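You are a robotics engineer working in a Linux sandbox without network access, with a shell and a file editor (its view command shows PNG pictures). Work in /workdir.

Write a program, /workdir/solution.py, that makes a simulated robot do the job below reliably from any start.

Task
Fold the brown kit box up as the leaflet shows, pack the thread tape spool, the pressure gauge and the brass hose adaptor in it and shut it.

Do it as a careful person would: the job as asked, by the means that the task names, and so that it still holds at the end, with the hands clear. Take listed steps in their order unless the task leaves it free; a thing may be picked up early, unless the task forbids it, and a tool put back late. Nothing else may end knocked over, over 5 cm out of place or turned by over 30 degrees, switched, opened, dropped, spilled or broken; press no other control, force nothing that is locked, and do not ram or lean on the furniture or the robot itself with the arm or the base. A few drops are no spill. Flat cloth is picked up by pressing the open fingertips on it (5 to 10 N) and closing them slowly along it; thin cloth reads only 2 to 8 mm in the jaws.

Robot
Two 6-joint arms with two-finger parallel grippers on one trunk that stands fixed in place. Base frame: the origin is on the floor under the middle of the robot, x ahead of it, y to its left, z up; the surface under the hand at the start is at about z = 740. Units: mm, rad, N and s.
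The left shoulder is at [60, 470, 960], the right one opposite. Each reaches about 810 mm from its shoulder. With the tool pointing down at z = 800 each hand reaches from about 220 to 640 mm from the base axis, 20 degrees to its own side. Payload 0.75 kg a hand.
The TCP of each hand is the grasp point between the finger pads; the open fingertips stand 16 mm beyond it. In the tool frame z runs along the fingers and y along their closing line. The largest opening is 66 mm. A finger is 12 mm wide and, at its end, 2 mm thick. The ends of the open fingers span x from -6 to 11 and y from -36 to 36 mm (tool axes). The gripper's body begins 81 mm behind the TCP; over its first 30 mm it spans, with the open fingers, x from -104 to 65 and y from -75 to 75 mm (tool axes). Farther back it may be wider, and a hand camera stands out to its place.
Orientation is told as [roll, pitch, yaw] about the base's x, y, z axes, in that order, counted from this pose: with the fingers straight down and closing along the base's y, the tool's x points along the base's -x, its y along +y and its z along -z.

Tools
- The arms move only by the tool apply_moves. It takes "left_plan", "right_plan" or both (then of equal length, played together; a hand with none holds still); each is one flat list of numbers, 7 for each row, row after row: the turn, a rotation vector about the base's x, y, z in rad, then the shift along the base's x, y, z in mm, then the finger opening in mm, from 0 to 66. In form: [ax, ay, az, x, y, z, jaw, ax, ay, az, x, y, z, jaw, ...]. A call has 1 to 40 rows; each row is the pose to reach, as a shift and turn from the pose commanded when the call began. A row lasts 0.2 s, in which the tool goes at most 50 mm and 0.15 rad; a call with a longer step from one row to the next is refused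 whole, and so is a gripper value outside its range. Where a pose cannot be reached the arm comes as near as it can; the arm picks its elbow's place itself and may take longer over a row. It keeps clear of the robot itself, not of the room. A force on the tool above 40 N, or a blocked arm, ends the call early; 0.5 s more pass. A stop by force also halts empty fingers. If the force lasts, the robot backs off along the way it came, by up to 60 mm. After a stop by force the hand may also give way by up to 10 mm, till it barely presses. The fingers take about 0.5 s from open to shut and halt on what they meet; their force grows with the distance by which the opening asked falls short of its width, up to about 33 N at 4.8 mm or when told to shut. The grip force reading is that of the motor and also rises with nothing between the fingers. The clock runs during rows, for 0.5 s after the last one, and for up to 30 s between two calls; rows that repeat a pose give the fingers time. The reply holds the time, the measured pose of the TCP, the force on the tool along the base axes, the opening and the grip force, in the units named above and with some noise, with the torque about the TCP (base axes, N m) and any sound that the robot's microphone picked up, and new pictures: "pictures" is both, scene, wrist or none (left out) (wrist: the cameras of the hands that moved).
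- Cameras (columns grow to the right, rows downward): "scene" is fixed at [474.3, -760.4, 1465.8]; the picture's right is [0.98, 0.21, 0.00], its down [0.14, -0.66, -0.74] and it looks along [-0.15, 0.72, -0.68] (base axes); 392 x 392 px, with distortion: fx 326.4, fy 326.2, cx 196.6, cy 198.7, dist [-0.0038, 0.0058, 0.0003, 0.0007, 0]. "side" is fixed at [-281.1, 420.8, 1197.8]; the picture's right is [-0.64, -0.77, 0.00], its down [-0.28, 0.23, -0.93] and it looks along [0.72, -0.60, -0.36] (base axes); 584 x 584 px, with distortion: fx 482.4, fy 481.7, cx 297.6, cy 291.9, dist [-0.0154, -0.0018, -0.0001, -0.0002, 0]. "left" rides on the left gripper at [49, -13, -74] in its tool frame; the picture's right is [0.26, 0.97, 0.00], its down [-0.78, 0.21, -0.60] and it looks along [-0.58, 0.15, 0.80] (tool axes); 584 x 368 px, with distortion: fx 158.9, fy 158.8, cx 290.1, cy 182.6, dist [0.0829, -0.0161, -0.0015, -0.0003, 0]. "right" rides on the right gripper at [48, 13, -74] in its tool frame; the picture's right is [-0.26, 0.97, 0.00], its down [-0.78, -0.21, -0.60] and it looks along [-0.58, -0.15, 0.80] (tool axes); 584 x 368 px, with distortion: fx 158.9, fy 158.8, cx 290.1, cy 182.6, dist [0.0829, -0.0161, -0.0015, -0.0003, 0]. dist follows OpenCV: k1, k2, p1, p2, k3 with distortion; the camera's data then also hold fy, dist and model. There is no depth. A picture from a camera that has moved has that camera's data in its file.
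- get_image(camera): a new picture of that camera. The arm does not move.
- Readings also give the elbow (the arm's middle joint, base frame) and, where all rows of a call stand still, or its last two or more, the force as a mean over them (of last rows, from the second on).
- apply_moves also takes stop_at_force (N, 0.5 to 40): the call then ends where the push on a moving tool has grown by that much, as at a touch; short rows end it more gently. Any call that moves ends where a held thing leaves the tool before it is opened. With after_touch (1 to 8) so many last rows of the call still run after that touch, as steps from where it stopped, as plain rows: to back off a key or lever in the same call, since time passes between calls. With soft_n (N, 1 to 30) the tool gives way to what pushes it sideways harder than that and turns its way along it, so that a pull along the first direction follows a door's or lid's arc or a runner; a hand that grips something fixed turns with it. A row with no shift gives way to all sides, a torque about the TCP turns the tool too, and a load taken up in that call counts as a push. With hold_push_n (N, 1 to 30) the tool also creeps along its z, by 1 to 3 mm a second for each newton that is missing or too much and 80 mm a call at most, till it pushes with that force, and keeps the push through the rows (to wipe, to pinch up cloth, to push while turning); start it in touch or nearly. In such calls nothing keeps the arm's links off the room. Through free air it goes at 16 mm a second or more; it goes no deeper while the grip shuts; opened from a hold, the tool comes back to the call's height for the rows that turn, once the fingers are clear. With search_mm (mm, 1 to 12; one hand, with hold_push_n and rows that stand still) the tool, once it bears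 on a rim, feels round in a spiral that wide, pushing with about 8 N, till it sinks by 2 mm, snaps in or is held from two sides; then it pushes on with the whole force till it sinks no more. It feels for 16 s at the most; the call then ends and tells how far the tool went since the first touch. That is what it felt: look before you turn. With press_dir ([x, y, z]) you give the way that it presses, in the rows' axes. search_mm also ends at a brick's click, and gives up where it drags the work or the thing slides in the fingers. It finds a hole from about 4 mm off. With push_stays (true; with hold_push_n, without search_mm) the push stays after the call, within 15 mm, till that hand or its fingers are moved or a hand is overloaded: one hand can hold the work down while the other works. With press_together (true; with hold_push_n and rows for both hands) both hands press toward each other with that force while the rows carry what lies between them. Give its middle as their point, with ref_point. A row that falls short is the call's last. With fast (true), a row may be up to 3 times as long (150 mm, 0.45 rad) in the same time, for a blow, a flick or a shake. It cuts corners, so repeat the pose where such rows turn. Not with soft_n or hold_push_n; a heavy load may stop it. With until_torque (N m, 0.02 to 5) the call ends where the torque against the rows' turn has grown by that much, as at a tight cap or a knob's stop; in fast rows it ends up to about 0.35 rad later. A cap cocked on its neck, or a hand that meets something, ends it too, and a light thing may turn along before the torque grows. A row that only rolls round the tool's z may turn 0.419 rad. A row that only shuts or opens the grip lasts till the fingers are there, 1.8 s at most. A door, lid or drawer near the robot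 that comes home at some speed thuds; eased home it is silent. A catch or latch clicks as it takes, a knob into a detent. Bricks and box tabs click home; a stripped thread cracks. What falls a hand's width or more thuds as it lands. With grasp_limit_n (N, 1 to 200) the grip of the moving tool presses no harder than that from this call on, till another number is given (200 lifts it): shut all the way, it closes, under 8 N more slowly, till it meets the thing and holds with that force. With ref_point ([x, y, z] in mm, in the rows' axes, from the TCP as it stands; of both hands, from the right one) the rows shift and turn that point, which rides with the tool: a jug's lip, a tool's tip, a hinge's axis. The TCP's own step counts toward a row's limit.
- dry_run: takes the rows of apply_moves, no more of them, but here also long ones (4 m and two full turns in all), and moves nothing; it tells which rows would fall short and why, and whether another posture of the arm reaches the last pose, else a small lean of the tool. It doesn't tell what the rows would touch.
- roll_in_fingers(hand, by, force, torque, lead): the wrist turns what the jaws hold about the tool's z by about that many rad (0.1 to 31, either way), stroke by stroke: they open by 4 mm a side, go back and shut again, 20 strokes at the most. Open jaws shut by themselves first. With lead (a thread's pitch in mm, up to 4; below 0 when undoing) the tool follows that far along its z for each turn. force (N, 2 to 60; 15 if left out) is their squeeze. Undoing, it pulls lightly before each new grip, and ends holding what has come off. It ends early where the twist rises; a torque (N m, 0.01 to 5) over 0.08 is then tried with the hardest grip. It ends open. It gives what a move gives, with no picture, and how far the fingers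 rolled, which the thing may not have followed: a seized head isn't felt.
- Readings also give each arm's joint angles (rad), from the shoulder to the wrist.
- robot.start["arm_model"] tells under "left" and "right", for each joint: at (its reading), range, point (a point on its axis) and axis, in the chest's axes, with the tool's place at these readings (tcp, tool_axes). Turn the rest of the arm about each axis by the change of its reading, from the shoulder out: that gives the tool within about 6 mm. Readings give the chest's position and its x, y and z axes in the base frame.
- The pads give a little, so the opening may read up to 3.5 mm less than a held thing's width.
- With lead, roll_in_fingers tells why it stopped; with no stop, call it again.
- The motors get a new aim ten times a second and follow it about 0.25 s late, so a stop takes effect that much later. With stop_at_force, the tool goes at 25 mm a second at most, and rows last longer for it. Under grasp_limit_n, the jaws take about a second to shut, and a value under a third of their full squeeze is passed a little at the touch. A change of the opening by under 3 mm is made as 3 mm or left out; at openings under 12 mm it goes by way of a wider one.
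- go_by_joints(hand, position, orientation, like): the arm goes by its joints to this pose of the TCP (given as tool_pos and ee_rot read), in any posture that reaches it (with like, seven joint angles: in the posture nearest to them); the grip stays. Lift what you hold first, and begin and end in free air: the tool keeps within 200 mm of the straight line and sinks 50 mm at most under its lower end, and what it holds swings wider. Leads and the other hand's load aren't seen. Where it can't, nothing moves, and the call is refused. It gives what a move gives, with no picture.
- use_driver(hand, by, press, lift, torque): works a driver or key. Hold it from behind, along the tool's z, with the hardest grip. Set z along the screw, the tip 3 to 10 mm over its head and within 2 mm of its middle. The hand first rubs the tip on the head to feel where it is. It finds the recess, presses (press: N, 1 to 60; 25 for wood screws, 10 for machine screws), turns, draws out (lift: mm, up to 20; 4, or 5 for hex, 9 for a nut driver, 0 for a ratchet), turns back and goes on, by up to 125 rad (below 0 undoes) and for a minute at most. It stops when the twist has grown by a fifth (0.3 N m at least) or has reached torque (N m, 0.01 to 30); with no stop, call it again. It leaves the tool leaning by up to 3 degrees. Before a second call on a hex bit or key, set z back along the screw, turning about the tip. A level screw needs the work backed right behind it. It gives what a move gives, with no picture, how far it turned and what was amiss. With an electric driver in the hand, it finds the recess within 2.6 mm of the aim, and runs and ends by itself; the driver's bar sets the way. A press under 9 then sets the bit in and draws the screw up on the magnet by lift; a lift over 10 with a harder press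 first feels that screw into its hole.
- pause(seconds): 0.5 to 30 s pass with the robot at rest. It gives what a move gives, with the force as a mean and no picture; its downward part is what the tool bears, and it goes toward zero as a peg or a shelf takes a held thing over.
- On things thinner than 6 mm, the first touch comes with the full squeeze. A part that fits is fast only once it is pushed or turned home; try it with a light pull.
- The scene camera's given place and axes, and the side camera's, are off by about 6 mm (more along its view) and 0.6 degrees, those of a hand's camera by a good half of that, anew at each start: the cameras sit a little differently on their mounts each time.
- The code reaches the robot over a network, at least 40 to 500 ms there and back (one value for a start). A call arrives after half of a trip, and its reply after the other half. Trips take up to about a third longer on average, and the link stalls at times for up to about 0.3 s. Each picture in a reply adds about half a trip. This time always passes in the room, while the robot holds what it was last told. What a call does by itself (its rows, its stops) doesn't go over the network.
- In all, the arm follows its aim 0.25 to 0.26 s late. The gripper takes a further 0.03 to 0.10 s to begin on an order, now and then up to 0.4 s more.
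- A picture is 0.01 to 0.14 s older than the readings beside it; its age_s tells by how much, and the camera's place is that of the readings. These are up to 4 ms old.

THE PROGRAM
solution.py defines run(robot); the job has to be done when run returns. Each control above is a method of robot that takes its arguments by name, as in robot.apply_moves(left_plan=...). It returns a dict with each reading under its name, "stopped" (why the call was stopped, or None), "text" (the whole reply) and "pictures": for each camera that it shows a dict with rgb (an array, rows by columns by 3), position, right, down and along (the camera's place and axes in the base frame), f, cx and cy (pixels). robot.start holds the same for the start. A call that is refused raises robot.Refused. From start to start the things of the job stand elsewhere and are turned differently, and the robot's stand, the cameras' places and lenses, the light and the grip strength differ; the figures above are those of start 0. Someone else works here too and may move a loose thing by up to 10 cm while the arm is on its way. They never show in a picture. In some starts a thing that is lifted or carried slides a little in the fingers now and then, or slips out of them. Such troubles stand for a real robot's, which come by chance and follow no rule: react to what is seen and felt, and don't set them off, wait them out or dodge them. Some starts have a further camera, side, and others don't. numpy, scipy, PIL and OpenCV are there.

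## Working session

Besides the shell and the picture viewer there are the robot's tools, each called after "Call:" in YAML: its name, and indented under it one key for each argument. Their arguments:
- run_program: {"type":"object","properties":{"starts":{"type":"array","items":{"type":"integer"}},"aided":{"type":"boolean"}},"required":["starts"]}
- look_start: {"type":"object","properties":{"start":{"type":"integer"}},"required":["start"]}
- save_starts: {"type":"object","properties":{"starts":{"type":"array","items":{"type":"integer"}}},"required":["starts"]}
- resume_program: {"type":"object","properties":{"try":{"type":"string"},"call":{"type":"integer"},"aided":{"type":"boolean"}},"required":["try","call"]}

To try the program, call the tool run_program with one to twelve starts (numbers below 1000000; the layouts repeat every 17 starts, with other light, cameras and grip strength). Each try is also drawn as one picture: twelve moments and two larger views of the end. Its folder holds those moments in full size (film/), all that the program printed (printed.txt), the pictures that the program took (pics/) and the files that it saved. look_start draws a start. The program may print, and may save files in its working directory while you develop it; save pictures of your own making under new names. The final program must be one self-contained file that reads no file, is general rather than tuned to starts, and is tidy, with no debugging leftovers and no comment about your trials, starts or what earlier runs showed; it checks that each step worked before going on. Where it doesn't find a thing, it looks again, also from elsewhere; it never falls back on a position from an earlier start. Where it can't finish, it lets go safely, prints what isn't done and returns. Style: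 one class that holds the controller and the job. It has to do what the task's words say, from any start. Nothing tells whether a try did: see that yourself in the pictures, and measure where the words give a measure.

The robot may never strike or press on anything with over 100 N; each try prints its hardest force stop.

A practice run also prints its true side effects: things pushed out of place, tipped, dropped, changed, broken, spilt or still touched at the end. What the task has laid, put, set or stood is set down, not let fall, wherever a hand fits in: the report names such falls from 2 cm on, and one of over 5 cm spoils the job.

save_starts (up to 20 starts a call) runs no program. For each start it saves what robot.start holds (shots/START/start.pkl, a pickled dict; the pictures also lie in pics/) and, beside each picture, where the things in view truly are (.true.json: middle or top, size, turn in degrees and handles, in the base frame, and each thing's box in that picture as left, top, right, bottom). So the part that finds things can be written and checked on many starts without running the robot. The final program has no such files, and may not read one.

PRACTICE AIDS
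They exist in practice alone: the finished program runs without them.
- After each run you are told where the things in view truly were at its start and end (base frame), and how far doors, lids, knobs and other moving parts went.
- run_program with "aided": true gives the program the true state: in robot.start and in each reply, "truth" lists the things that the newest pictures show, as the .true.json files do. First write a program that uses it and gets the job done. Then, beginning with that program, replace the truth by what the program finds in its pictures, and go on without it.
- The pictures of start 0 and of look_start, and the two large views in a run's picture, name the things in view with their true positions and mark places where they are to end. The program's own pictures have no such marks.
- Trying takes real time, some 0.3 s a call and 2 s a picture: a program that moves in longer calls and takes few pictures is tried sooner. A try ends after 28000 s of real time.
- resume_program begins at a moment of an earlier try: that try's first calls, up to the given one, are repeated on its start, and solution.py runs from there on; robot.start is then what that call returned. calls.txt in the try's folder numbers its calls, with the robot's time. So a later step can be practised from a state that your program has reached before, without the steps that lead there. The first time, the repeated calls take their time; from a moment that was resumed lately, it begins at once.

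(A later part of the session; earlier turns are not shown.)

```bash
cd /workdir; cat part_plan.py
```

```text
    # ---- keeping clear --------------------------------------------------------------------

    def balls(self, hand, axes, tip, jaw):
        """The hand and forearm as balls (the fingers first), and the joints, for any array of poses."""
        finger = FINGER_BALLS + np.array([0, jaw / 2, 0, 0])
        own = np.r_[finger, finger * [1, -1, 1, 1], BODY_BALLS]
        q = self.joints_for(hand, axes, tip)
        elbow, wrist = (p[..., None, :] for p in self.arm_pose(hand, q)[2:])
        centres = np.concatenate([tip[..., None, :] + own[:, :3] @ np.swapaxes(axes, -1, -2),
                                  wrist + (elbow - wrist) * np.array([[.2], [.4], [.65]])], -2)
        return centres, np.r_[own[:, 3], 42, 42, 36], q

    def body(self, hand):
        """The balls of a hand where it now is, as rows of x, y, z, radius."""
        centres, radii, _ = self.balls(hand, *self.pose(hand), self.jaw[hand])
        return np.c_[centres, radii]

    def swept(self, hand, ways, index):
        """The balls of a hand at all poses of one way of a track."""
        centres, radii, _ = self.balls(hand, ways.axes[index], ways.tips[index], ways.jaw)
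        return np.r_[np.c_[centres.reshape(-1, 3), np.tile(radii, len(centres))],
                     np.c_[self.strained(hand, centres[0], ways.push), radii - 12]]

    def strained(self, hand, centres, push):
        """Where a hand's balls are commanded to be while it pushes: the soft waist has to lead."""
        reach = centres - self.shoulder[hand]
        return self.shoulder[hand] + apply(about(2, np.cross(reach[..., :1, :], push)[..., 2] / STIFF[0]), reach)

    def part_balls(self, name):
        radius, height = PARTS[name][:2]
        points = ring(radius - 9, height - 10, 8)
        if name == 'gauge':
            points = np.r_[points, ring(STEM - 9, height - 10, 1 if np.isfinite(self.parts[name][2]) else 12)]
        return balls_at(placed(points, np.nan_to_num(self.parts[name])), 10)

    def scenery(self, without=()):
        """Balls on what stands up from the table: the box's panels, the parts and the leaflet."""
        points, _, _, owner = self.rim(self.frames(), 14)
        kept = (points[:, 2] > TABLE + 8) & ~np.isin(np.array(NAMES)[owner], list(without))
        return np.vstack([balls_at(points[kept], 2), balls_at(self.obstacles, 10),
                          *[self.part_balls(name) for name in self.parts if name not in without]])

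    @staticmethod
    def gap(centres, radii, others):
        if not len(others):
            return np.full(centres.shape[:-2], 1e3)
        centres = (centres - others[0, :3]).astype(np.float32)
        spots = (others[:, :3] - others[0, :3]).astype(np.float32)
        square = (centres ** 2).sum(-1)[..., None] + (spots ** 2).sum(1) - 2 * centres @ spots.T
        return ((np.sqrt(np.maximum(square, 0)) - others[:, 3].astype(np.float32)).min(-1) - radii).min(-1)

    @staticmethod
    def for_fingers(ways, scenery):
        """A track in which the ways are disliked that bring a finger near the scenery."""
        x, y, z = np.moveaxis((scenery[:, :3] - ways.tips[..., None, :]) @ ways.axes, -1, 0)
        y, up = abs(y) - ways.jaw / 2, np.clip(-z, 0, 100)
        gap = (np.max([y - 2 - .42 * up, -y - 3, x - 5 - .2 * up, -x - 5 - .36 * up, z], 0) - scenery[:, 3]).min((1, 2), initial=1e3)
        return ways._replace(dislike=np.where(gap < -3, np.inf, ways.dislike + (np.maximum(12 - gap, 0) / 7) ** 2))

    def room(self, centres, radii, arms, scenery, touching=False):
        """The least gap to the table, the robot's plate, another arm and the scenery, which the fingers may be touching."""
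        palm = 2 * len(FINGER_BALLS)
        first = palm if touching else 0
        plate = np.hypot(np.maximum(centres[..., 0] - PLATE[0], 0), np.maximum(centres[..., 2] - PLATE[1], 0)) - radii
        return np.min([(centres[..., palm:, 2] - radii[palm:]).min(-1) - TABLE, plate.min(-1),
                       self.gap(centres, radii, arms) - 6,
                       self.gap(centres[..., first:, :], radii[first:], scenery) + 6 * touching], 0)

    def effort(self, hand, ways):
        """What each way of a track costs the arm's joints; infinite where it can't be followed."""
        q = self.joints_for(hand, ways.axes, ways.tips)
        margin = np.minimum(q - Q_LOW - [0, 0, .48, 0, 0, 0], Q_HIGH - q).min(-2) / [1, .35, .8, 1, .9, 1.3]
        wrist = ways.tips - ways.axes[..., 2] * 218
        able = ((margin.min(-1) > .13) & (abs(np.diff(q, axis=-2, prepend=q[..., :1, :])).max((-1, -2)) < 1.5)
                & ((wrist[..., 0] > PLATE[0] + 40) | (wrist[..., 2] > PLATE[1] + 40)).all(-1))
        cost = (np.maximum(.5 - margin, 0) ** 2).sum(-1) * 20 + .15 * abs(q[..., 0, :] - self.aim[hand]).max(-1)
        return np.where(able, cost + ways.dislike, np.inf)

    def choose(self, hand, ways, scenery, arms=(), limit=np.inf):
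        """The cost and the index of the best way of a track; None for the index if none costs less than the limit."""
        off_table = ((ways.tips[..., 2] < TABLE + 8) & (self.inside_table(ways.tips) < 20)).any(1)
        effort = np.where(off_table, np.inf, self.effort(hand, ways))
        order, best = effort.argsort()[:600], (limit, None)
        for some in np.array_split(order, len(order) // 20 + 1):
            if effort[some[0]] >= best[0]:
                break
            centres, radii, _ = self.balls(hand, ways.axes[some], ways.tips[some], ways.jaw)
            room = np.minimum(self.room(centres, radii, arms, scenery, ways.touching).min(1),
                              self.gap(self.strained(hand, centres[:, 0], ways.push), radii - 6, arms))
            cost = np.where(room < 3, np.inf, effort[some] + (np.maximum(25 - room, 0) / 15) ** 2)
            if cost.min() < best[0]:
                best = cost.min(), int(some[cost.argmin()])
        return best

    def choose_hand(self, ways, scenery, hands=HANDS, limit=np.inf):
        """The cost, the hand and the index of the best way of a track for either hand."""
        best = limit, None, None
        for hand in hands:
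            cost, index = self.choose(hand, ways, scenery, (), best[0])
            if index is not None:
                best = cost, hand, index
        return best

    def plan_team(self, work, helper, hands=HANDS, limit=np.inf):
        """The cost, the working hand and the ways (its own, the other hand's) to do two tracks side by side."""
        scenery, best = self.scenery(PARTS), (limit, None, None, None)
        if helper is None:
            return (*self.choose_hand(work, scenery, hands, limit), None)
        for hand in hands:
            team = ((hand, work), (OTHER[hand], helper))
            alone = [self.choose(*member, scenery, (), best[0]) for member in team]
            for first in (0, 1):
                (cost, index), (least, _) = alone[first], alone[1 - first]
                if cost + least < best[0]:
                    extra, other = self.choose(*team[1 - first], scenery, self.swept(*team[first], index), best[0] - cost)
                    if other is not None:
                        best = (cost + extra, hand, *((index, other) if first == 0 else (other, index)))
        return best

    def footprint(self, places):
        """Points on the outlines of the box's panels when it stands at some places."""
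        axes, origin = self.box()
        return placed((self.rim(self.frames(), 22)[0] - origin) @ axes + HALF * Z, places)

    def awkward(self, places):
        """What it costs to have the box at some places, given the table's edges, the robot and the leaflet."""
        points = self.footprint(places)
        base = self.inside_table(placed(np.c_[PANELS['base'][3], np.zeros(4)], places)).min(1)
        overhang = np.maximum(-self.inside_table(points), 0).max(1)
        under = np.maximum(np.where(points[..., 2] > TABLE + 10, PLATE[0] + 25, PLATE[0] - 20) - points[..., 0], 0).max(1)
        gap = self.gap(points, 0, balls_at(self.obstacles[self.obstacles[:, 2] < TABLE + 30], 0))
        return (overhang / 20) ** 2 + (under / 50) ** 2 + (np.maximum(20 - base, 0) / 8) ** 2 + (np.maximum(45 - gap, 0) / 12) ** 2

    def in_the_way(self, zone):
        """The parts on the table that touch some balls."""
        return [name for name in self.parts
                if name not in self.packed and self.gap(self.part_balls(name)[:, :3], 10, zone) < 0]

    def zone(self, team, places=()):
        """Balls on the room that some hands (hand, track, index) need, and the box at some places."""
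        return np.vstack([balls_at(self.footprint(np.reshape(places, (-1, 3))), 22),
                          *[self.swept(*member) + [0, 0, 0, 14] for member in team if member[2] is not None]])

    def holding(self, spots, against=np.zeros(3)):
        """The ways to press the card down with the shut fingers at one of some spots (x, y, dislike), against a push."""
        usable = STANCES[:, 2] % 60 == 0
        pairs = grid(range(len(spots)), np.flatnonzero(usable)).astype(int)
        spots = np.array(spots, float)[pairs[:, 0]]
        tips = placed(spots * [1, 1, 0], self.place())[:, None] + np.array([[3], [62]]) * Z
        dislike = spots[:, 2] + (STANCES[pairs[:, 1], 1] / 60) ** 2
        return track(self.box()[0] @ STANCE_AXES[pairs[:, 1]], tips, 0, dislike, False)._replace(push=-BRACE * against)

    def handles(self):
        """The ways to take hold of the box: by a side that stands, else by pressing on the flat card."""
        options = [(end, y, lean, flip) for end in '+-' if 70 < self.folds()['side' + end] < 110
                   for y in (-25, -5, 20) for lean in range(-45, 46, 15) for flip in (1, -1)]
        if not options:
            return self.holding([(0, 20, 0), (0, -35, .2), (0, 175, 1)])
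        frames, axes, tips = self.frames(), [], []
        for end, y, lean, flip in options:
            sign, (panel, origin) = int(end + '1'), frames['side' + end][:2]
            axes.append(panel @ about(2, np.radians(lean)) @ np.c_[Y * flip * -sign, Z * flip, -sign * X])
            tips.append(origin + panel @ [sign * 117.5, y, 0] + np.array([[0], [50]]) * Z)
        ways = track(np.array(axes), tips, 34, np.array([(lean / 70) ** 2 for _, _, lean, _ in options]))
        return self.for_fingers(ways, self.scenery(('side+', 'side-')))

    def grasps(self, name, place, yaws, leans=(0,)):
        """The ways to have a part that stands at a place between the jaws: down at it, and above it."""
        radius, height = PARTS[name][:2]
        yaw, lean = grid(yaws, np.radians(leans)).T
        axes = about(2, place[2] + yaw - np.pi / 2) @ about(1, lean) @ DOWN
        boxed = self.in_box(place)
        tips = (np.r_[place[:2], TABLE + height / 2 + 2 * HALF * boxed]
                + axes[:, :, 2] * ((height / 2 - 4 - 5 * abs(np.sin(lean))) / np.cos(lean))[:, None])
        return track(axes, tips[:, None] + np.array([[0], [70]]) * Z, min(66, 2 * radius + 26 - 18 * boxed), (lean / .5) ** 2)

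    def in_box(self, place):
        return bool((abs(((np.r_[place[:2], 0] - self.box()[1]) @ self.box()[0])[:2]) < (80, 62)).all())

    def plan_shift(self, handles, goal, limit=np.inf):
        """The cost, the hand, the track and its index for taking the box to a place by one of some handles."""
        steps = [carried(handles, self.place(), place) for place in np.linspace(self.place(), goal, 3)]
        ways = handles._replace(axes=np.concatenate([s.axes for s in steps], 1), tips=np.concatenate([s.tips for s in steps], 1))
        cost, hand, index = self.choose_hand(ways, balls_at(self.obstacles, 10), HANDS, limit)
        return cost, hand, ways, index

    def better_place(self, work, helper, hands, limit):
        """A place for the box at which a step, with the way there, costs less than a limit, and the room needed."""
        start, handles = self.place(), self.handles()
        places = grid(np.arange(330, 581, 31), np.arange(-250, 310, 31), start[2] + np.arange(-6, 7) * np.pi / 12 * bool(handles.jaw))
        places = np.unique(places, axis=0)
        way = np.linalg.norm((places - start) / [250, 250, 1.5], axis=1) + 1
        cost = way + self.awkward(places)
        places, cost = places[cost < min(limit, 12)], cost[cost < min(limit, 12)]
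        bound = np.full(len(places), np.inf)
        for hand in hands:
            own = self.effort(hand, carried(work, start, places)).min(1) + cost
            able = own < limit
            if helper is not None and able.any():
                few = np.unique(np.linspace(0, len(helper.tips) - 1, 250).astype(int))
                some = track(helper.axes[few, :1], helper.tips[few, :1], 0, helper.dislike[few])
                own[able] += .7 * self.effort(OTHER[hand], carried(some, start, places[able])).min(1)
            bound = np.minimum(bound, own)
        best = limit, None, None
        for count, i in enumerate(bound.argsort()):
            if bound[i] >= best[0] or count > (50 if best[1] is not None else 200):
                break
            there = [ways and carried(ways, start, places[i]) for ways in (work, helper)]
            self.state[SLOT['box']] = places[i]
            total, hand, *indices = self.plan_team(*there, hands, best[0] - cost[i])
            self.state[SLOT['box']] = start
            if hand:
                path = np.linspace(start, places[i], 12)
                shift, *mover = self.plan_shift(handles, places[i], (best[0] - total - cost[i]) * 3)
                zone = self.zone([*zip((hand, OTHER[hand]), there, indices), mover], path)
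                total += cost[i] + shift / 3 + .7 * len(self.in_the_way(zone))
                total += max(self.awkward(path).max() - self.awkward(path[[0, -1]]).max(), 0)
                if mover[0] and total < best[0]:
                    best = total, places[i], zone
        self.note('place', start, best[:2], len(places), count)
        return best[1:]

    def joint_line(self, hand, a, b):
        """Rows on the straight line between two postures."""
        tools, tcps = self.arm_pose(hand, np.linspace(a, b, 9))[:2]
        swings = np.linalg.norm(turn_of(tools[1:] @ np.swapaxes(tools[:-1], 1, 2)), axis=1)
        count = 8 * max(np.linalg.norm(np.diff(tcps, axis=0), axis=1).max() / 36, swings.max() / .125)
        return np.linspace(a, b, int(count) + 2)[1:]

    def route(self, hand, axes, tip, jaw):
        """Rows that lead through free air to a pose, over and around what is in the way; None if there are none."""
        arms, scenery = self.body(OTHER[hand]), self.scenery()

        def room(q):
            tools, tips = self.pose(hand, q)
            return np.minimum(self.room(*self.balls(hand, tools, tips, jaw)[:2], arms, scenery), tips[:, 2] - TABLE - 10), tips

        ends = [self.pose(hand, self.aim[hand]), (axes, tip)]
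        shifts = [Z * 40, Z * 90, Z * 160, *(about(2, np.arange(6) * np.pi / 3) @ [90, 0, 70])]
        poses = ends + [self.parking(hand)] + [(a, p + s) for a, p in ends for s in shifts + [a[:, 2] * -60]]
        stops = np.array([self.joints_for(hand, *pose) for pose in poses])
        able = ((stops > Q_LOW) & (stops < Q_HIGH)).all(1)
        if not able[1]:
            return None
        able[0] = True
        stops = stops[able]
        at_ends, places = room(stops[:2])
        cost, lines = np.linalg.norm(stops - stops[:, None], axis=2) * 5 + 1, {}
        while True:
            before, legs, node = shortest_path(cost, indices=0, return_predecessors=True)[1], [], 1
            while node > 0:
                legs.insert(0, (before[node], node))
                node = before[node]
            if node < 0:
                return None
            if all(leg in lines for leg in legs):
                return np.concatenate([lines[leg] for leg in legs])
            for leg in set(legs) - set(lines):
                lines[leg] = self.joint_line(hand, *stops[list(leg)])
                gaps, tips = room(lines[leg])
                wanted = np.minimum(22, (at_ends - 2 + .25 * np.linalg.norm(tips[:, None] - places, axis=2)).min(1))
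                short = (wanted - gaps).clip(0).max()
                blocked = (gaps < np.minimum(wanted, 6) - 4).any()
                cost[leg] = np.inf if blocked else len(lines[leg]) + 1 + short ** 2 / 4

    def travel(self, hand, axes, tip, jaw, **how):
        rows = self.route(hand, axes, tip, max(jaw, self.jaw[hand]))
        if rows is None:
            raise RuntimeError(f'no free way for the {hand} hand')
        self.play({hand: [(q, jaw, np.zeros(3)) for q in rows]}, **how)

    @staticmethod
    def parking(hand):
        side = 1 if hand == 'left' else -1
        return leaning(-45 * side, 10, -45 * side), np.array([320.0, 350 * side, TABLE + 210])

    def viewpoints(self, hand, keys, ranges, sight, known):
        """Poses from which a hand's camera sees some points, best along a line of sight and unlike known postures."""
        eye = self.mount[hand][1]
        axes = np.tile(STANCE_AXES, (len(ranges), 1, 1))
        far = np.repeat(ranges, len(STANCE_AXES))
        tips = keys.mean(0) - apply(axes, eye + unit(np.array([-.1, 0, 1])) * far[:, None])
        rays = (keys - (tips + axes @ eye)[:, None]) @ axes
        seen = (abs(rays[..., 0] / rays[..., 2] + .11) < .31) & (abs(rays[..., 1] / rays[..., 2]) < 1.2)
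        dislike = 5 * (1 - seen.mean(1)) + far / 200 + 8 * (1 - axes[:, :, 2] @ sight)
        for q in known:
            dislike += 4 * np.exp(-np.linalg.norm((self.joints_for(hand, axes, tips) - q) * [2, 2, 2, 1.5, 1.5, .7], axis=1))
        return track(axes, tips[:, None], 0, np.where(tips[:, 2] > TABLE + 70, dislike, np.inf), False)
```

```bash
cd /workdir; sed -n 1,420p part_job.py
```

```text
    # ---- small steps ----------------------------------------------------------------------

    def spot(self, name, point, folds=None):
        """A point of the flat blank as it lies in the room, with its panel's outward way and face normal."""
        axes, origin = self.frames(folds)[name][:2]
        return origin + axes @ np.r_[point, 0], axes @ np.r_[PANELS[name][2], 0], axes[:, 2]

    def at(self, x, y, z):
        axes, origin = self.box()
        return origin + axes @ [x, y, z]

    @staticmethod
    def finger_skin(axes, jaw=0.0, sides=(1, -1)):
        """Points on the edges of the fingers' last 40 mm, from the middle of the fingertips."""
        ring = np.linspace(FINGER_END, np.roll(FINGER_END, -1, 0), 4)[:-1].reshape(-1, 3)
        edges = FINGER_END + (FINGER_UP - FINGER_END) * np.linspace(0, 4 / 3, 21)[:, None, None]
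        one = np.r_[ring, edges.reshape(-1, 3)] + Y * jaw / 2
        return np.concatenate([one * [1, side, 1] for side in sides]) @ np.swapaxes(axes, -1, -2)

    def behind(self, name, point, folds, skin, side=1):
        """Where the end of a finger with this skin goes to touch a panel near a point, from under or (-1) over it."""
        axes, origin = self.frames(folds)[name][:2]
        corners = np.array(PANELS[name][3], float)
        normals = unit((np.roll(corners, -1, 0) - corners)[:, ::-1] * [1, -1])
        local = skin @ axes
        over = ((local[:, :2] + point) @ normals.T < (corners * normals).sum(1) + 1).all(1)
        return origin + axes @ np.r_[point, -side * (HALF + (side * local[over, 2]).max(initial=0))]

    def park(self, hand):
        self.let_go(hand)
        if np.linalg.norm(self.pose(hand)[1] - self.parking(hand)[1]) > 30:
            self.travel(hand, *self.parking(hand), self.jaw[hand])

    def let_go(self, hand):
        if hand == self.holder:
            self.holder = None
            tip = self.pose(hand)[1]
            self.move(hand, [(None, tip + 3 * Z, None, np.zeros(3))], free=False, rest=0)
            self.move(hand, [(None, tip + 65 * Z)])
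            self.loosen(2, .01)

    def go(self, hand, axes, tip, jaw, zone=np.zeros((0, 4))):
        """Travel to a pose, with the other hand out of a zone and out of the way if it is idle; gives a shot from there."""
        other = OTHER[hand]
        if other != self.holder:
            centres, radii, _ = self.balls(hand, axes, tip, jaw)
            body = self.body(other)
            if self.gap(body[:, :3], body[:, 3], np.r_[zone, np.c_[centres, radii]]) < 25 or self.route(hand, axes, tip, jaw) is None:
                self.park(other)
        self.travel(hand, axes, tip, jaw, pictures='wrist')
        return self.shot(hand, self.reading)

    def approach(self, hand, axes, tip, jaw, *zone):
        self.watch_box([self.go(hand, axes, tip, jaw, *zone)])

    def look_at(self, keys, known, ranges=(210, 290), sight=-Z, hands=HANDS):
        """A shot of some points by the hand that has the best view; known lists the postures used, and grows."""
        best = np.inf, None
        for hand in hands:
            ways = self.viewpoints(hand, keys, ranges, sight, [q for h, q in known if h == hand])
            cost, index = self.choose(hand, ways, self.scenery(), (), best[0])
            if index is not None:
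                best = cost, hand, ways.axes[index, 0], ways.tips[index, 0]
        if best[1] is None:
            raise RuntimeError('no hand gets a view')
        shot = self.go(*best[1:], 0, balls_at(np.linspace(keys.mean(0), best[3], 5), 30))
        known.append((best[1], self.aim[best[1]]))
        return shot

    def watch_box(self, shots):
        """Fit the box to some shots; where they deny it, look for it further off."""
        state, doubt, place = self.state.copy(), self.doubt.copy(), self.place()
        self.fit(shots)
        borne, denied = self.evidence(shots)
        self.note('watch', borne, denied, self.place() - place)
        if borne > 30 and denied < .3 * borne:
            return
        self.state, self.doubt = state, doubt
        shots = shots + [self.shot(camera) for camera in self.fixed]
        _, staying = self.find_box(shots, place, (0, 0, 0), (14, 14, .08))
        there, agreement = self.find_box(shots, place, (130, 130, .65), (14, 14, .08))
        self.note('search', staying, agreement, there - place)
        if agreement > max(.3, staying * 1.15 + .05):
            self.believe(there)
        self.fit(shots)
        if np.linalg.norm((self.place() - place) * [1, 1, 150]) > 25:
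            raise RuntimeError('the box has moved')

    def inspect(self, name, angles, along=(), sight=None):
        """Let go of the box, look at a panel and measure its crease; gives the angle."""
        self.let_go(self.holder or 'left')
        known = []
        for _ in range(3):
            points, _, _, owner = self.rim(self.frames(), 14)
            _, out, face = self.spot(name, (0, 0), {name: 90})
            shot = self.look_at(points[np.isin(np.array(NAMES)[owner], (name, PANELS[name][0], *along))], known,
                                sight=unit(-out - .1 * face) if sight is None else sight)
            self.loosen(4, .03)
            self.watch_box([shot])
            if self.measure([shot], name, angles, along):
                break
        self.probe(shot['camera'], 'inspected ' + name, False)
        return self.folds()[name]

    def hold(self, hand, axes, tip, force, *zone):
        """Press the card down with the shut fingers."""
        skin, start = self.finger_skin(axes), self.box()
        low, spot = skin[skin[:, 2].argmin()], ((tip - start[1]) @ start[0])[:2]
        self.approach(hand, axes, self.at(*spot, 65) - low, 0, *zone)
        touch = self.at(*spot, HALF) - low
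        self.move(hand, [(None, touch + 10 * Z)])
        self.holder = hand
        self.move(hand, [(None, touch), (None, touch, None, -force * Z)], 5, free=False)
        self.loosen(3, .015)

    def team_up(self, work, helper, hands=HANDS):
        """Get the box to where two hands can follow two tracks well, and the parts out of their way.

        Gives the working hand, the two tracks as they then lie, and the way chosen from each.
        """
        for moves in range(5):
            cost, hand, *indices = self.plan_team(work, helper, hands)
            cost += self.awkward(self.place()[None])[0]
            self.note('team', cost, hand, indices)
            start, goal = self.place(), None
            if cost > 2.5 and moves < 3:
                goal, zone = self.better_place(work, helper, hands, cost - .3)
            if goal is None:
                if hand is None:
                    break
                zone = self.zone(zip((hand, OTHER[hand]), (work, helper), indices))
                if not self.in_the_way(zone):
                    return hand, work, helper, *indices
            self.clear(zone)
            if goal is not None:
                self.shift_box(goal)
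            work, helper = (ways and carried(ways, start, self.place()) for ways in (work, helper))
        raise RuntimeError('a part of the box is out of reach')

    def hold_for(self, work, spots, force):
        """Team up for a track while the other hand holds the card down; gives the hand, its way and that way's axes."""
        hand, work, helper, index, other = self.team_up(work, self.holding(spots, work.push))
        self.hold(OTHER[hand], helper.axes[other, 0], helper.tips[other, 0], force)
        return hand, index, work.axes[index, 0]

    def shift_box(self, goal):
        """Slide the box to a place, held by a side or, while it is flat, under the fingertips."""
        start = self.place()
        _, hand, ways, index = self.plan_shift(self.handles(), goal)
        if hand is None:
            raise RuntimeError('the box is out of reach')
        zone = self.zone([(hand, ways, index)])
        self.note('shift', hand, start, goal)
        if not ways.jaw:
            self.hold(hand, ways.axes[index, 0], ways.tips[index, 0], 8, zone)
            return self.drag(hand, goal)
        self.approach(hand, ways.axes[index, 1], ways.tips[index, 1], ways.jaw, zone)
        path = carried(ways, start, np.linspace(self.place(), goal, 7))
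        stops = list(zip(path.axes[:, index, 0], path.tips[:, index, 0]))
        self.move(hand, stops[:1], 12)
        self.move(hand, [(None, None, 10), (None, None, 0), (), ()] + stops[1:], 12, free=False)
        self.state[SLOT['box']] = goal
        self.loosen(5, .05)
        self.move(hand, [(None, None, ways.jaw), (), (), (None, stops[-1][1] + 55 * Z)], 12, pictures='wrist')
        self.watch_box([self.shot(hand, self.reading)])

    def drag(self, hand, goal):
        for _ in range(4):
            shift = (goal - self.place()) * [1, 1, 0]
            if np.linalg.norm(shift) < 8:
                break
            tip = self.pose(hand)[1] * [1, 1, 0] + self.pose(hand, self.aim[hand])[1] * Z
            shift *= min(1, 120 / np.linalg.norm(shift))
            if not np.isfinite(self.effort(hand, track(self.pose(hand)[0][None], [tip + shift], 0, 0))[0]):
                break
            self.move(hand, [(None, tip, None, unit(shift) * 3 - 8 * Z), (None, tip + shift), (None, None, None, -8 * Z)],
                      12, free=False, pictures='wrist')
            shots = [self.shot(hand, self.reading)] + [self.shot(camera) for camera in self.fixed]
            self.believe(self.find_box(shots, self.place() + (self.pose(hand)[1] - tip) * [.85, .85, 0], (40, 40, .2), (10, 10, .05))[0])
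            self.fit(shots)
            self.probe(hand, 'dragged', False)
        self.let_go(hand)

    # ---- the parts ------------------------------------------------------------------------

    def spot_part(self, name, shots, middle, span):
        """Look for a part within a span of a middle; gives whether it was found."""
        place, _ = self.find_part(name, shots, middle, span, 6)
        place, agreement = self.find_part(name, shots, place, (8, 8), 2)
        self.note('part', name, place, agreement / len(shots), self.true_part(name))
        if agreement > .55:
            if np.isnan(place[2]) and np.hypot(*(place - self.parts.get(name, place))[:2]) < 10:
                place[2] = self.parts.get(name, place)[2]
            self.parts[name] = place
        return agreement > .55

    def seek_part(self, name):
        """Find a part anew: with the fixed cameras, then from above where it was, then all over the table."""
        places = [self.parts[name][:2]] if name in self.parts else []
        if any(self.spot_part(name, [self.shot(camera)], np.array([450, 0]), (280, 600)) for camera in self.fixed):
            return
        known = []
        for place in places + [self.place()[:2], (400, -250), (560, -100), (560, 150), (350, -450), (350, 350), (300, 0)]:
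            shot = self.look_at(placed(ring(80, 0), np.r_[place, 0]), known, (290, 380))
            if self.spot_part(name, [shot], np.array(place), (250, 250)):
                return
        raise RuntimeError(f'the {name} is not to be seen')

    def pick(self, name, yaws, leans, hands):
        """Take hold of a part, looking at it again from above and from close by; gives the hand."""
        for _ in range(5):
            place = np.nan_to_num(self.parts[name])
            ways = self.for_fingers(self.grasps(name, place, yaws, leans), self.scenery([name]))
            _, hand, index = self.choose_hand(ways, self.scenery(PARTS), hands)
            if hand is None:
                raise RuntimeError(f'the {name} is out of reach')
            shot = self.go(hand, ways.axes[index, 1], ways.tips[index, 1], 66, self.swept(hand, ways, index))
            if not self.spot_part(name, [shot], place, (130, 130)):
                self.seek_part(name)
                continue
            change = (self.parts[name] - place) * [1, 1, name == 'gauge']
            if not (np.hypot(*change[:2]) < 25 and abs(wrap(change[2])) < .35):
                continue
            ways, place = carried(ways, place, place + change), self.parts[name]
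            self.move(hand, [(ways.axes[index, 0], ways.tips[index, 0] + 32 * Z, ways.jaw)], 15, pictures='wrist')
            if self.spot_part(name, [self.shot(hand, self.reading)], place, (10, 10)):
                break
        else:
            raise RuntimeError(f'the {name} does not stay in view')
        tip = ways.tips[index, 0] + np.r_[(self.parts[name] - place)[:2], 0]
        self.move(hand, [(None, tip + 28 * Z), (None, tip)], 8)
        self.move(hand, [(None, None, 0)], free=False, rest=4)
        self.probe(hand, 'gripped', False)
        if not self.grips(hand, name):
            raise RuntimeError(f'the {name} is not in the jaws')
        return hand

    def grips(self, hand, name):
        return -5 < self.reading[hand + '_opening'] - PARTS[name][2] < 8

    def put(self, name, hand, axes, tip):
        """Carry a part to a pose, as low as what stands between allows, set it down and let go of it."""
        scenery = self.scenery([name])
        scenery = scenery[scenery[:, 2] < TABLE + 75]
        for tries_left in (2, 1, 0):
            tools, tips = self.pose(hand, np.linspace(self.aim[hand], self.joints_for(hand, axes, tip), 25))
            near = np.linalg.norm(tips[:, None, :2] - scenery[:, :2], axis=2) < 52
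            need = np.maximum(np.where(near, scenery[:, 2] + scenery[:, 3], 0).max(1, initial=0), tip[2] - 2) + 12
            tips[:, 2] = (need - np.linalg.norm(tips[:, None, :2] - tips[:, :2], axis=2)).max(1)
            try:
                self.move(hand, list(zip(tools, tips))[:1], 12, free=False, rest=0)
                self.move(hand, list(zip(tools, tips))[1:], 22, free=False)
                self.move(hand, [(axes, tip + 5 * Z)], 10, free=False, rest=0)
                self.move(hand, [(axes, tip), (None, None, None, -3 * Z)], 3, free=False)
                break
            except RuntimeError:
                self.parts[name] = np.r_[self.pose(hand)[1][:2], self.parts[name][2]]
                if not (tries_left and self.grips(hand, name)):
                    raise
        self.probe(hand, 'put', False)
        opening = min(66, self.reading[hand + '_opening'] + 9)
        self.move(hand, [(None, None, opening), (), (), (None, None, None, np.zeros(3)), (None, tip + 25 * Z)], 10, free=False, rest=0)
        self.move(hand, [(None, tip + 75 * Z), (None, None, 66)], rest=2, pictures='wrist')
        if not self.spot_part(name, [self.shot(hand, self.reading)], tip, (60, 60)):
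            self.seek_part(name)

    def plan_aside(self, name, hand, pose, zone, away):
        """The cost of the best spot for a part that a hand holds in a pose, and the pose there.

        The spot is to be outside a zone, easy to take the part from and some way from the middle of the work.
        """
        start = np.r_[self.parts[name][:2], 0]
        spots = grid(np.arange(280, 690, 20), np.arange(-560, 620, 20), [0])
        spots = spots[self.inside_table(spots) > 45]
        bearing = np.arctan2(*(np.r_[spots, [start]] - self.shoulder[hand]).T[1::-1])
        spots[:, 2] = bearing[:-1] - bearing[-1]
        there = carried(track(pose[0][None], [pose[1]], 66, 0), start, spots)
        upright = carried(track(about(2, np.arange(4) * np.pi / 2) @ DOWN, [pose[1]], 66, 0), start, spots)
        easy = {h: self.effort(h, upright).min(1) for h in HANDS}
        points = placed(np.array([[0, 0, 10.]]), spots)
        solid = self.gap(points, 0, np.r_[self.scenery([name]), balls_at(self.footprint(self.place()), 0), balls_at(self.obstacles * [1, 1, 0] + TABLE * Z, 45)])
        free = self.gap(points, 0, zone)
        cost = (self.effort(hand, there)[:, 0] + np.minimum(np.minimum(*easy.values()), 8) + (np.maximum(85 - solid, 0) / 20) ** 2
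                + np.where(free < 45, 8 + easy[OTHER[hand]], (np.maximum(90 - free, 0) / 45) ** 2)
                + np.maximum(away - np.linalg.norm(spots[:, :2] - (430, 0), axis=1), 0) / 70
                + np.linalg.norm((spots - start)[:, :2], axis=1) / 500 + (np.maximum(90 - self.inside_table(spots), 0) / 45) ** 2)
        ways = track(there.axes[:, 0, 0], there.tips[:, 0], 66, np.where(solid > 45, cost, np.inf))
        cost, index = self.choose(hand, ways, self.scenery(PARTS))
        return cost, index is not None and (ways.axes[index, 0], ways.tips[index, 0])

    def set_aside(self, name, zone, away=380):
        """Move a part out of a zone, to where it is easy to take up again."""
        yaws = np.radians([65, 90, 115, 245, 270, 295] if name == 'gauge' else range(0, 360, 15))
        leans = range(-40, 41, 10)
        ways = self.for_fingers(self.grasps(name, np.nan_to_num(self.parts[name]), yaws, leans), self.scenery([name]))
        costs = {}
        for hand in HANDS:
            cost, index = self.choose(hand, ways, self.scenery(PARTS))
            costs[hand] = cost if index is None else cost + self.plan_aside(name, hand, (ways.axes[index, 0], ways.tips[index, 0]), zone, away)[0]
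        if not np.isfinite(min(costs.values())):
            raise RuntimeError(f'there is no place for the {name}')
        hand = self.pick(name, yaws, leans, [min(costs, key=costs.get)])
        held = self.pose(hand, self.aim[hand])
        pose = self.plan_aside(name, hand, held, zone, away)[1] or held
        self.note('aside', name, hand, costs, self.parts[name], pose[1])
        self.make_way(hand, *pose)
        self.put(name, hand, *pose)

    def make_way(self, hand, axes, tip):
        """Park the other hand if it is near the way to a pose."""
        centres, radii, _ = self.balls(hand, *self.pose(hand, np.linspace(self.aim[hand], self.joints_for(hand, axes, tip), 9)), 66)
        if self.gap(centres + 40 * Z, radii, self.body(OTHER[hand])).min() < 60:
            self.park(OTHER[hand])

    def clear(self, zone):
        for _ in range(7):
            crowd = self.in_the_way(zone)
            if not crowd:
                return
            self.set_aside(max(crowd, key=lambda name: np.linalg.norm(self.parts[name][:2] - (430, 100))), zone)

    def berth(self, name):
        place = BERTHS[name][0]
        return np.r_[self.at(*place[:2], 0)[:2], self.place()[2] + place[2]]

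    def lies_well(self, name):
        """Whether a part is in the box, clear of where the wings, the flap and the other parts go."""
        points = (self.part_balls(name)[:, :3] - self.box()[1]) @ self.box()[0]
        others = [np.linalg.norm(self.parts[name][:2] - self.berth(other)[:2]) - PARTS[other][0] - PARTS[name][0]
                  for other in PARTS if other != name and other not in self.packed]
        return bool((abs(points[:, :2] - (0, 2)) < (62, 43)).all()) and min(others, default=9) > 1

    def pack(self, name):
        """Put a part at its berth in the box; gives whether it lies well."""
        flips = BERTHS[name][1] - BERTHS[name][0][2] + np.array([0, np.pi])
        yaws = flips if name == 'gauge' else np.radians(range(0, 360, 15))
        if np.isnan(self.parts[name][2]):
            self.spot_part(name, [self.look_at(self.part_balls(name)[:, :3], [])], self.parts[name], (100, 100))
        place = np.nan_to_num(self.parts[name])
        takes = self.for_fingers(self.grasps(name, place, yaws), self.scenery([name]))
        cost, hand, index = self.choose_hand(takes, self.scenery(PARTS))
        if not self.in_box(place) and cost > 4:
            self.set_aside(name, balls_at(self.footprint(self.place()), 30), 0)
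            return False
        if hand is None:
            raise RuntimeError(f'the {name} is out of reach')
        berths = self.grasps(name, self.berth(name), flips)
        if name == 'gauge':
            berths = berths._replace(dislike=self.effort(hand, takes))
        hand, _, _, index, _ = self.team_up(berths, None, [hand])
        self.watch_box([self.look_at(self.footprint(self.place())[:20], [], hands=[hand])])
        self.pick(name, yaws[index:index + 1] if name == 'gauge' else yaws, (0,), [hand])
        berths = self.grasps(name, self.berth(name), flips)
        self.make_way(hand, berths.axes[index, 0], berths.tips[index, 0])
        self.put(name, hand, berths.axes[index, 0], berths.tips[index, 0])
        if self.lies_well(name):
            self.packed.add(name)
        return name in self.packed

    # ---- folding --------------------------------------------------------------------------

    def arc(self, name, point, angles):
        return [self.spot(name, point, {name: a}) for a in angles]

    @staticmethod
    def pad_end(axes, way, jaw=PUSH_JAW):
        """From the middle of the open fingertips to the lower corner of the pad that lies toward a way."""
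        corners = (FINGER_END[[0, 3]] + Y * jaw / 2 * np.sign(axes[:, 1] @ way)) @ axes.T
        return corners[corners[:, 2].argmin()]

    def pad_stances(self, way, leans, jaw=PUSH_JAW):
        """Ways to push against a direction with one pad of the open jaws: axes, the pad's end, dislike."""
        toward = np.degrees(np.arctan2(-way[1], -way[0]))
        options = [(lean, aside, roll) for lean in leans for aside in range(-36, 37, 9) for roll in (90, 270)]
        axes = np.array([leaning(toward, lean) @ DOWN @ turn(way * np.radians(aside)) @ leaning(0, 0, toward + roll)
                         for lean, aside, roll in options])
        return (axes, np.array([self.pad_end(a, way, jaw) for a in axes]),
                np.array([(lean / 30) ** 2 + (aside / 30) ** 2 for lean, aside, _ in options]))

    def steer(self, point, way):
        """What to add to each newton of a push so that it points toward the holding hand."""
        aside, reach = np.cross(Z, way), self.pose(self.holder)[1] - point
        return aside * np.clip(reach @ aside / max(-reach @ way, 1), -.27, .27)

    def lift(self, hand, name, edge, end, press, pushes, folds):
        """Put the pad on the table beside a flat panel, push at its edge and raise it by friction through some folds.

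        The pushes are those along the panel, at first and at last, and across it. Gives whether the pad kept its hold,
        which shows in the jaws being forced open a little.
        """
        def holds():
            return self.reading[hand + '_opening'] > idle + .5

        (start, way, _), idle = self.spot(name, edge, folds[0]), self.reading[hand + '_opening']
        aside, outside = self.steer(start, way), start + way * 7 - Z * HALF - end
        self.move(hand, [(None, outside + 7 * Z)])
        self.move(hand, [(None, outside, None, -press * Z), (None, outside - way * 7),
                         (None, None, None, pushes[0] * (aside - way) - .7 * press * Z)], 4, free=False)
        self.probe(hand, 'at edge')
        if holds():
            stops = []
            for share, fold in zip(np.linspace(0, 1, len(folds))[1:], folds[1:]):
                point, out, face = self.spot(name, edge, fold)
                stops.append((None, point - face * HALF - end, None,
                              np.interp(share, (.2, .8), pushes[:2]) * (aside - out) + face * pushes[2] * min(1, share * 4.5)))
            self.move(hand, stops, 4.5, free=False)
            self.probe(hand, 'lifted')
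        held = holds()
        self.move(hand, [(None, self.pose(hand, self.aim[hand])[1] + way * 10 + 6 * Z, None, np.zeros(3)),
                         (None, outside + way * 6 + 45 * Z)], 10, pictures='wrist')
        self.loosen(3, .02)
        return held

    def heel(self, name, angle):
        """The turn by which the hand leans back as it presses a panel over."""
        return turn(self.frames()[name][3] * -np.radians(np.clip((angle - 85) * .35, 0, 24)))

    def push_stops(self, name, edge, axes, end, first, last, crease, pry):
        """With the pad under a panel's raised edge, swing the panel from one angle to another."""
        angles = np.linspace(first, last, int((last - first) / 11) + 2)
```

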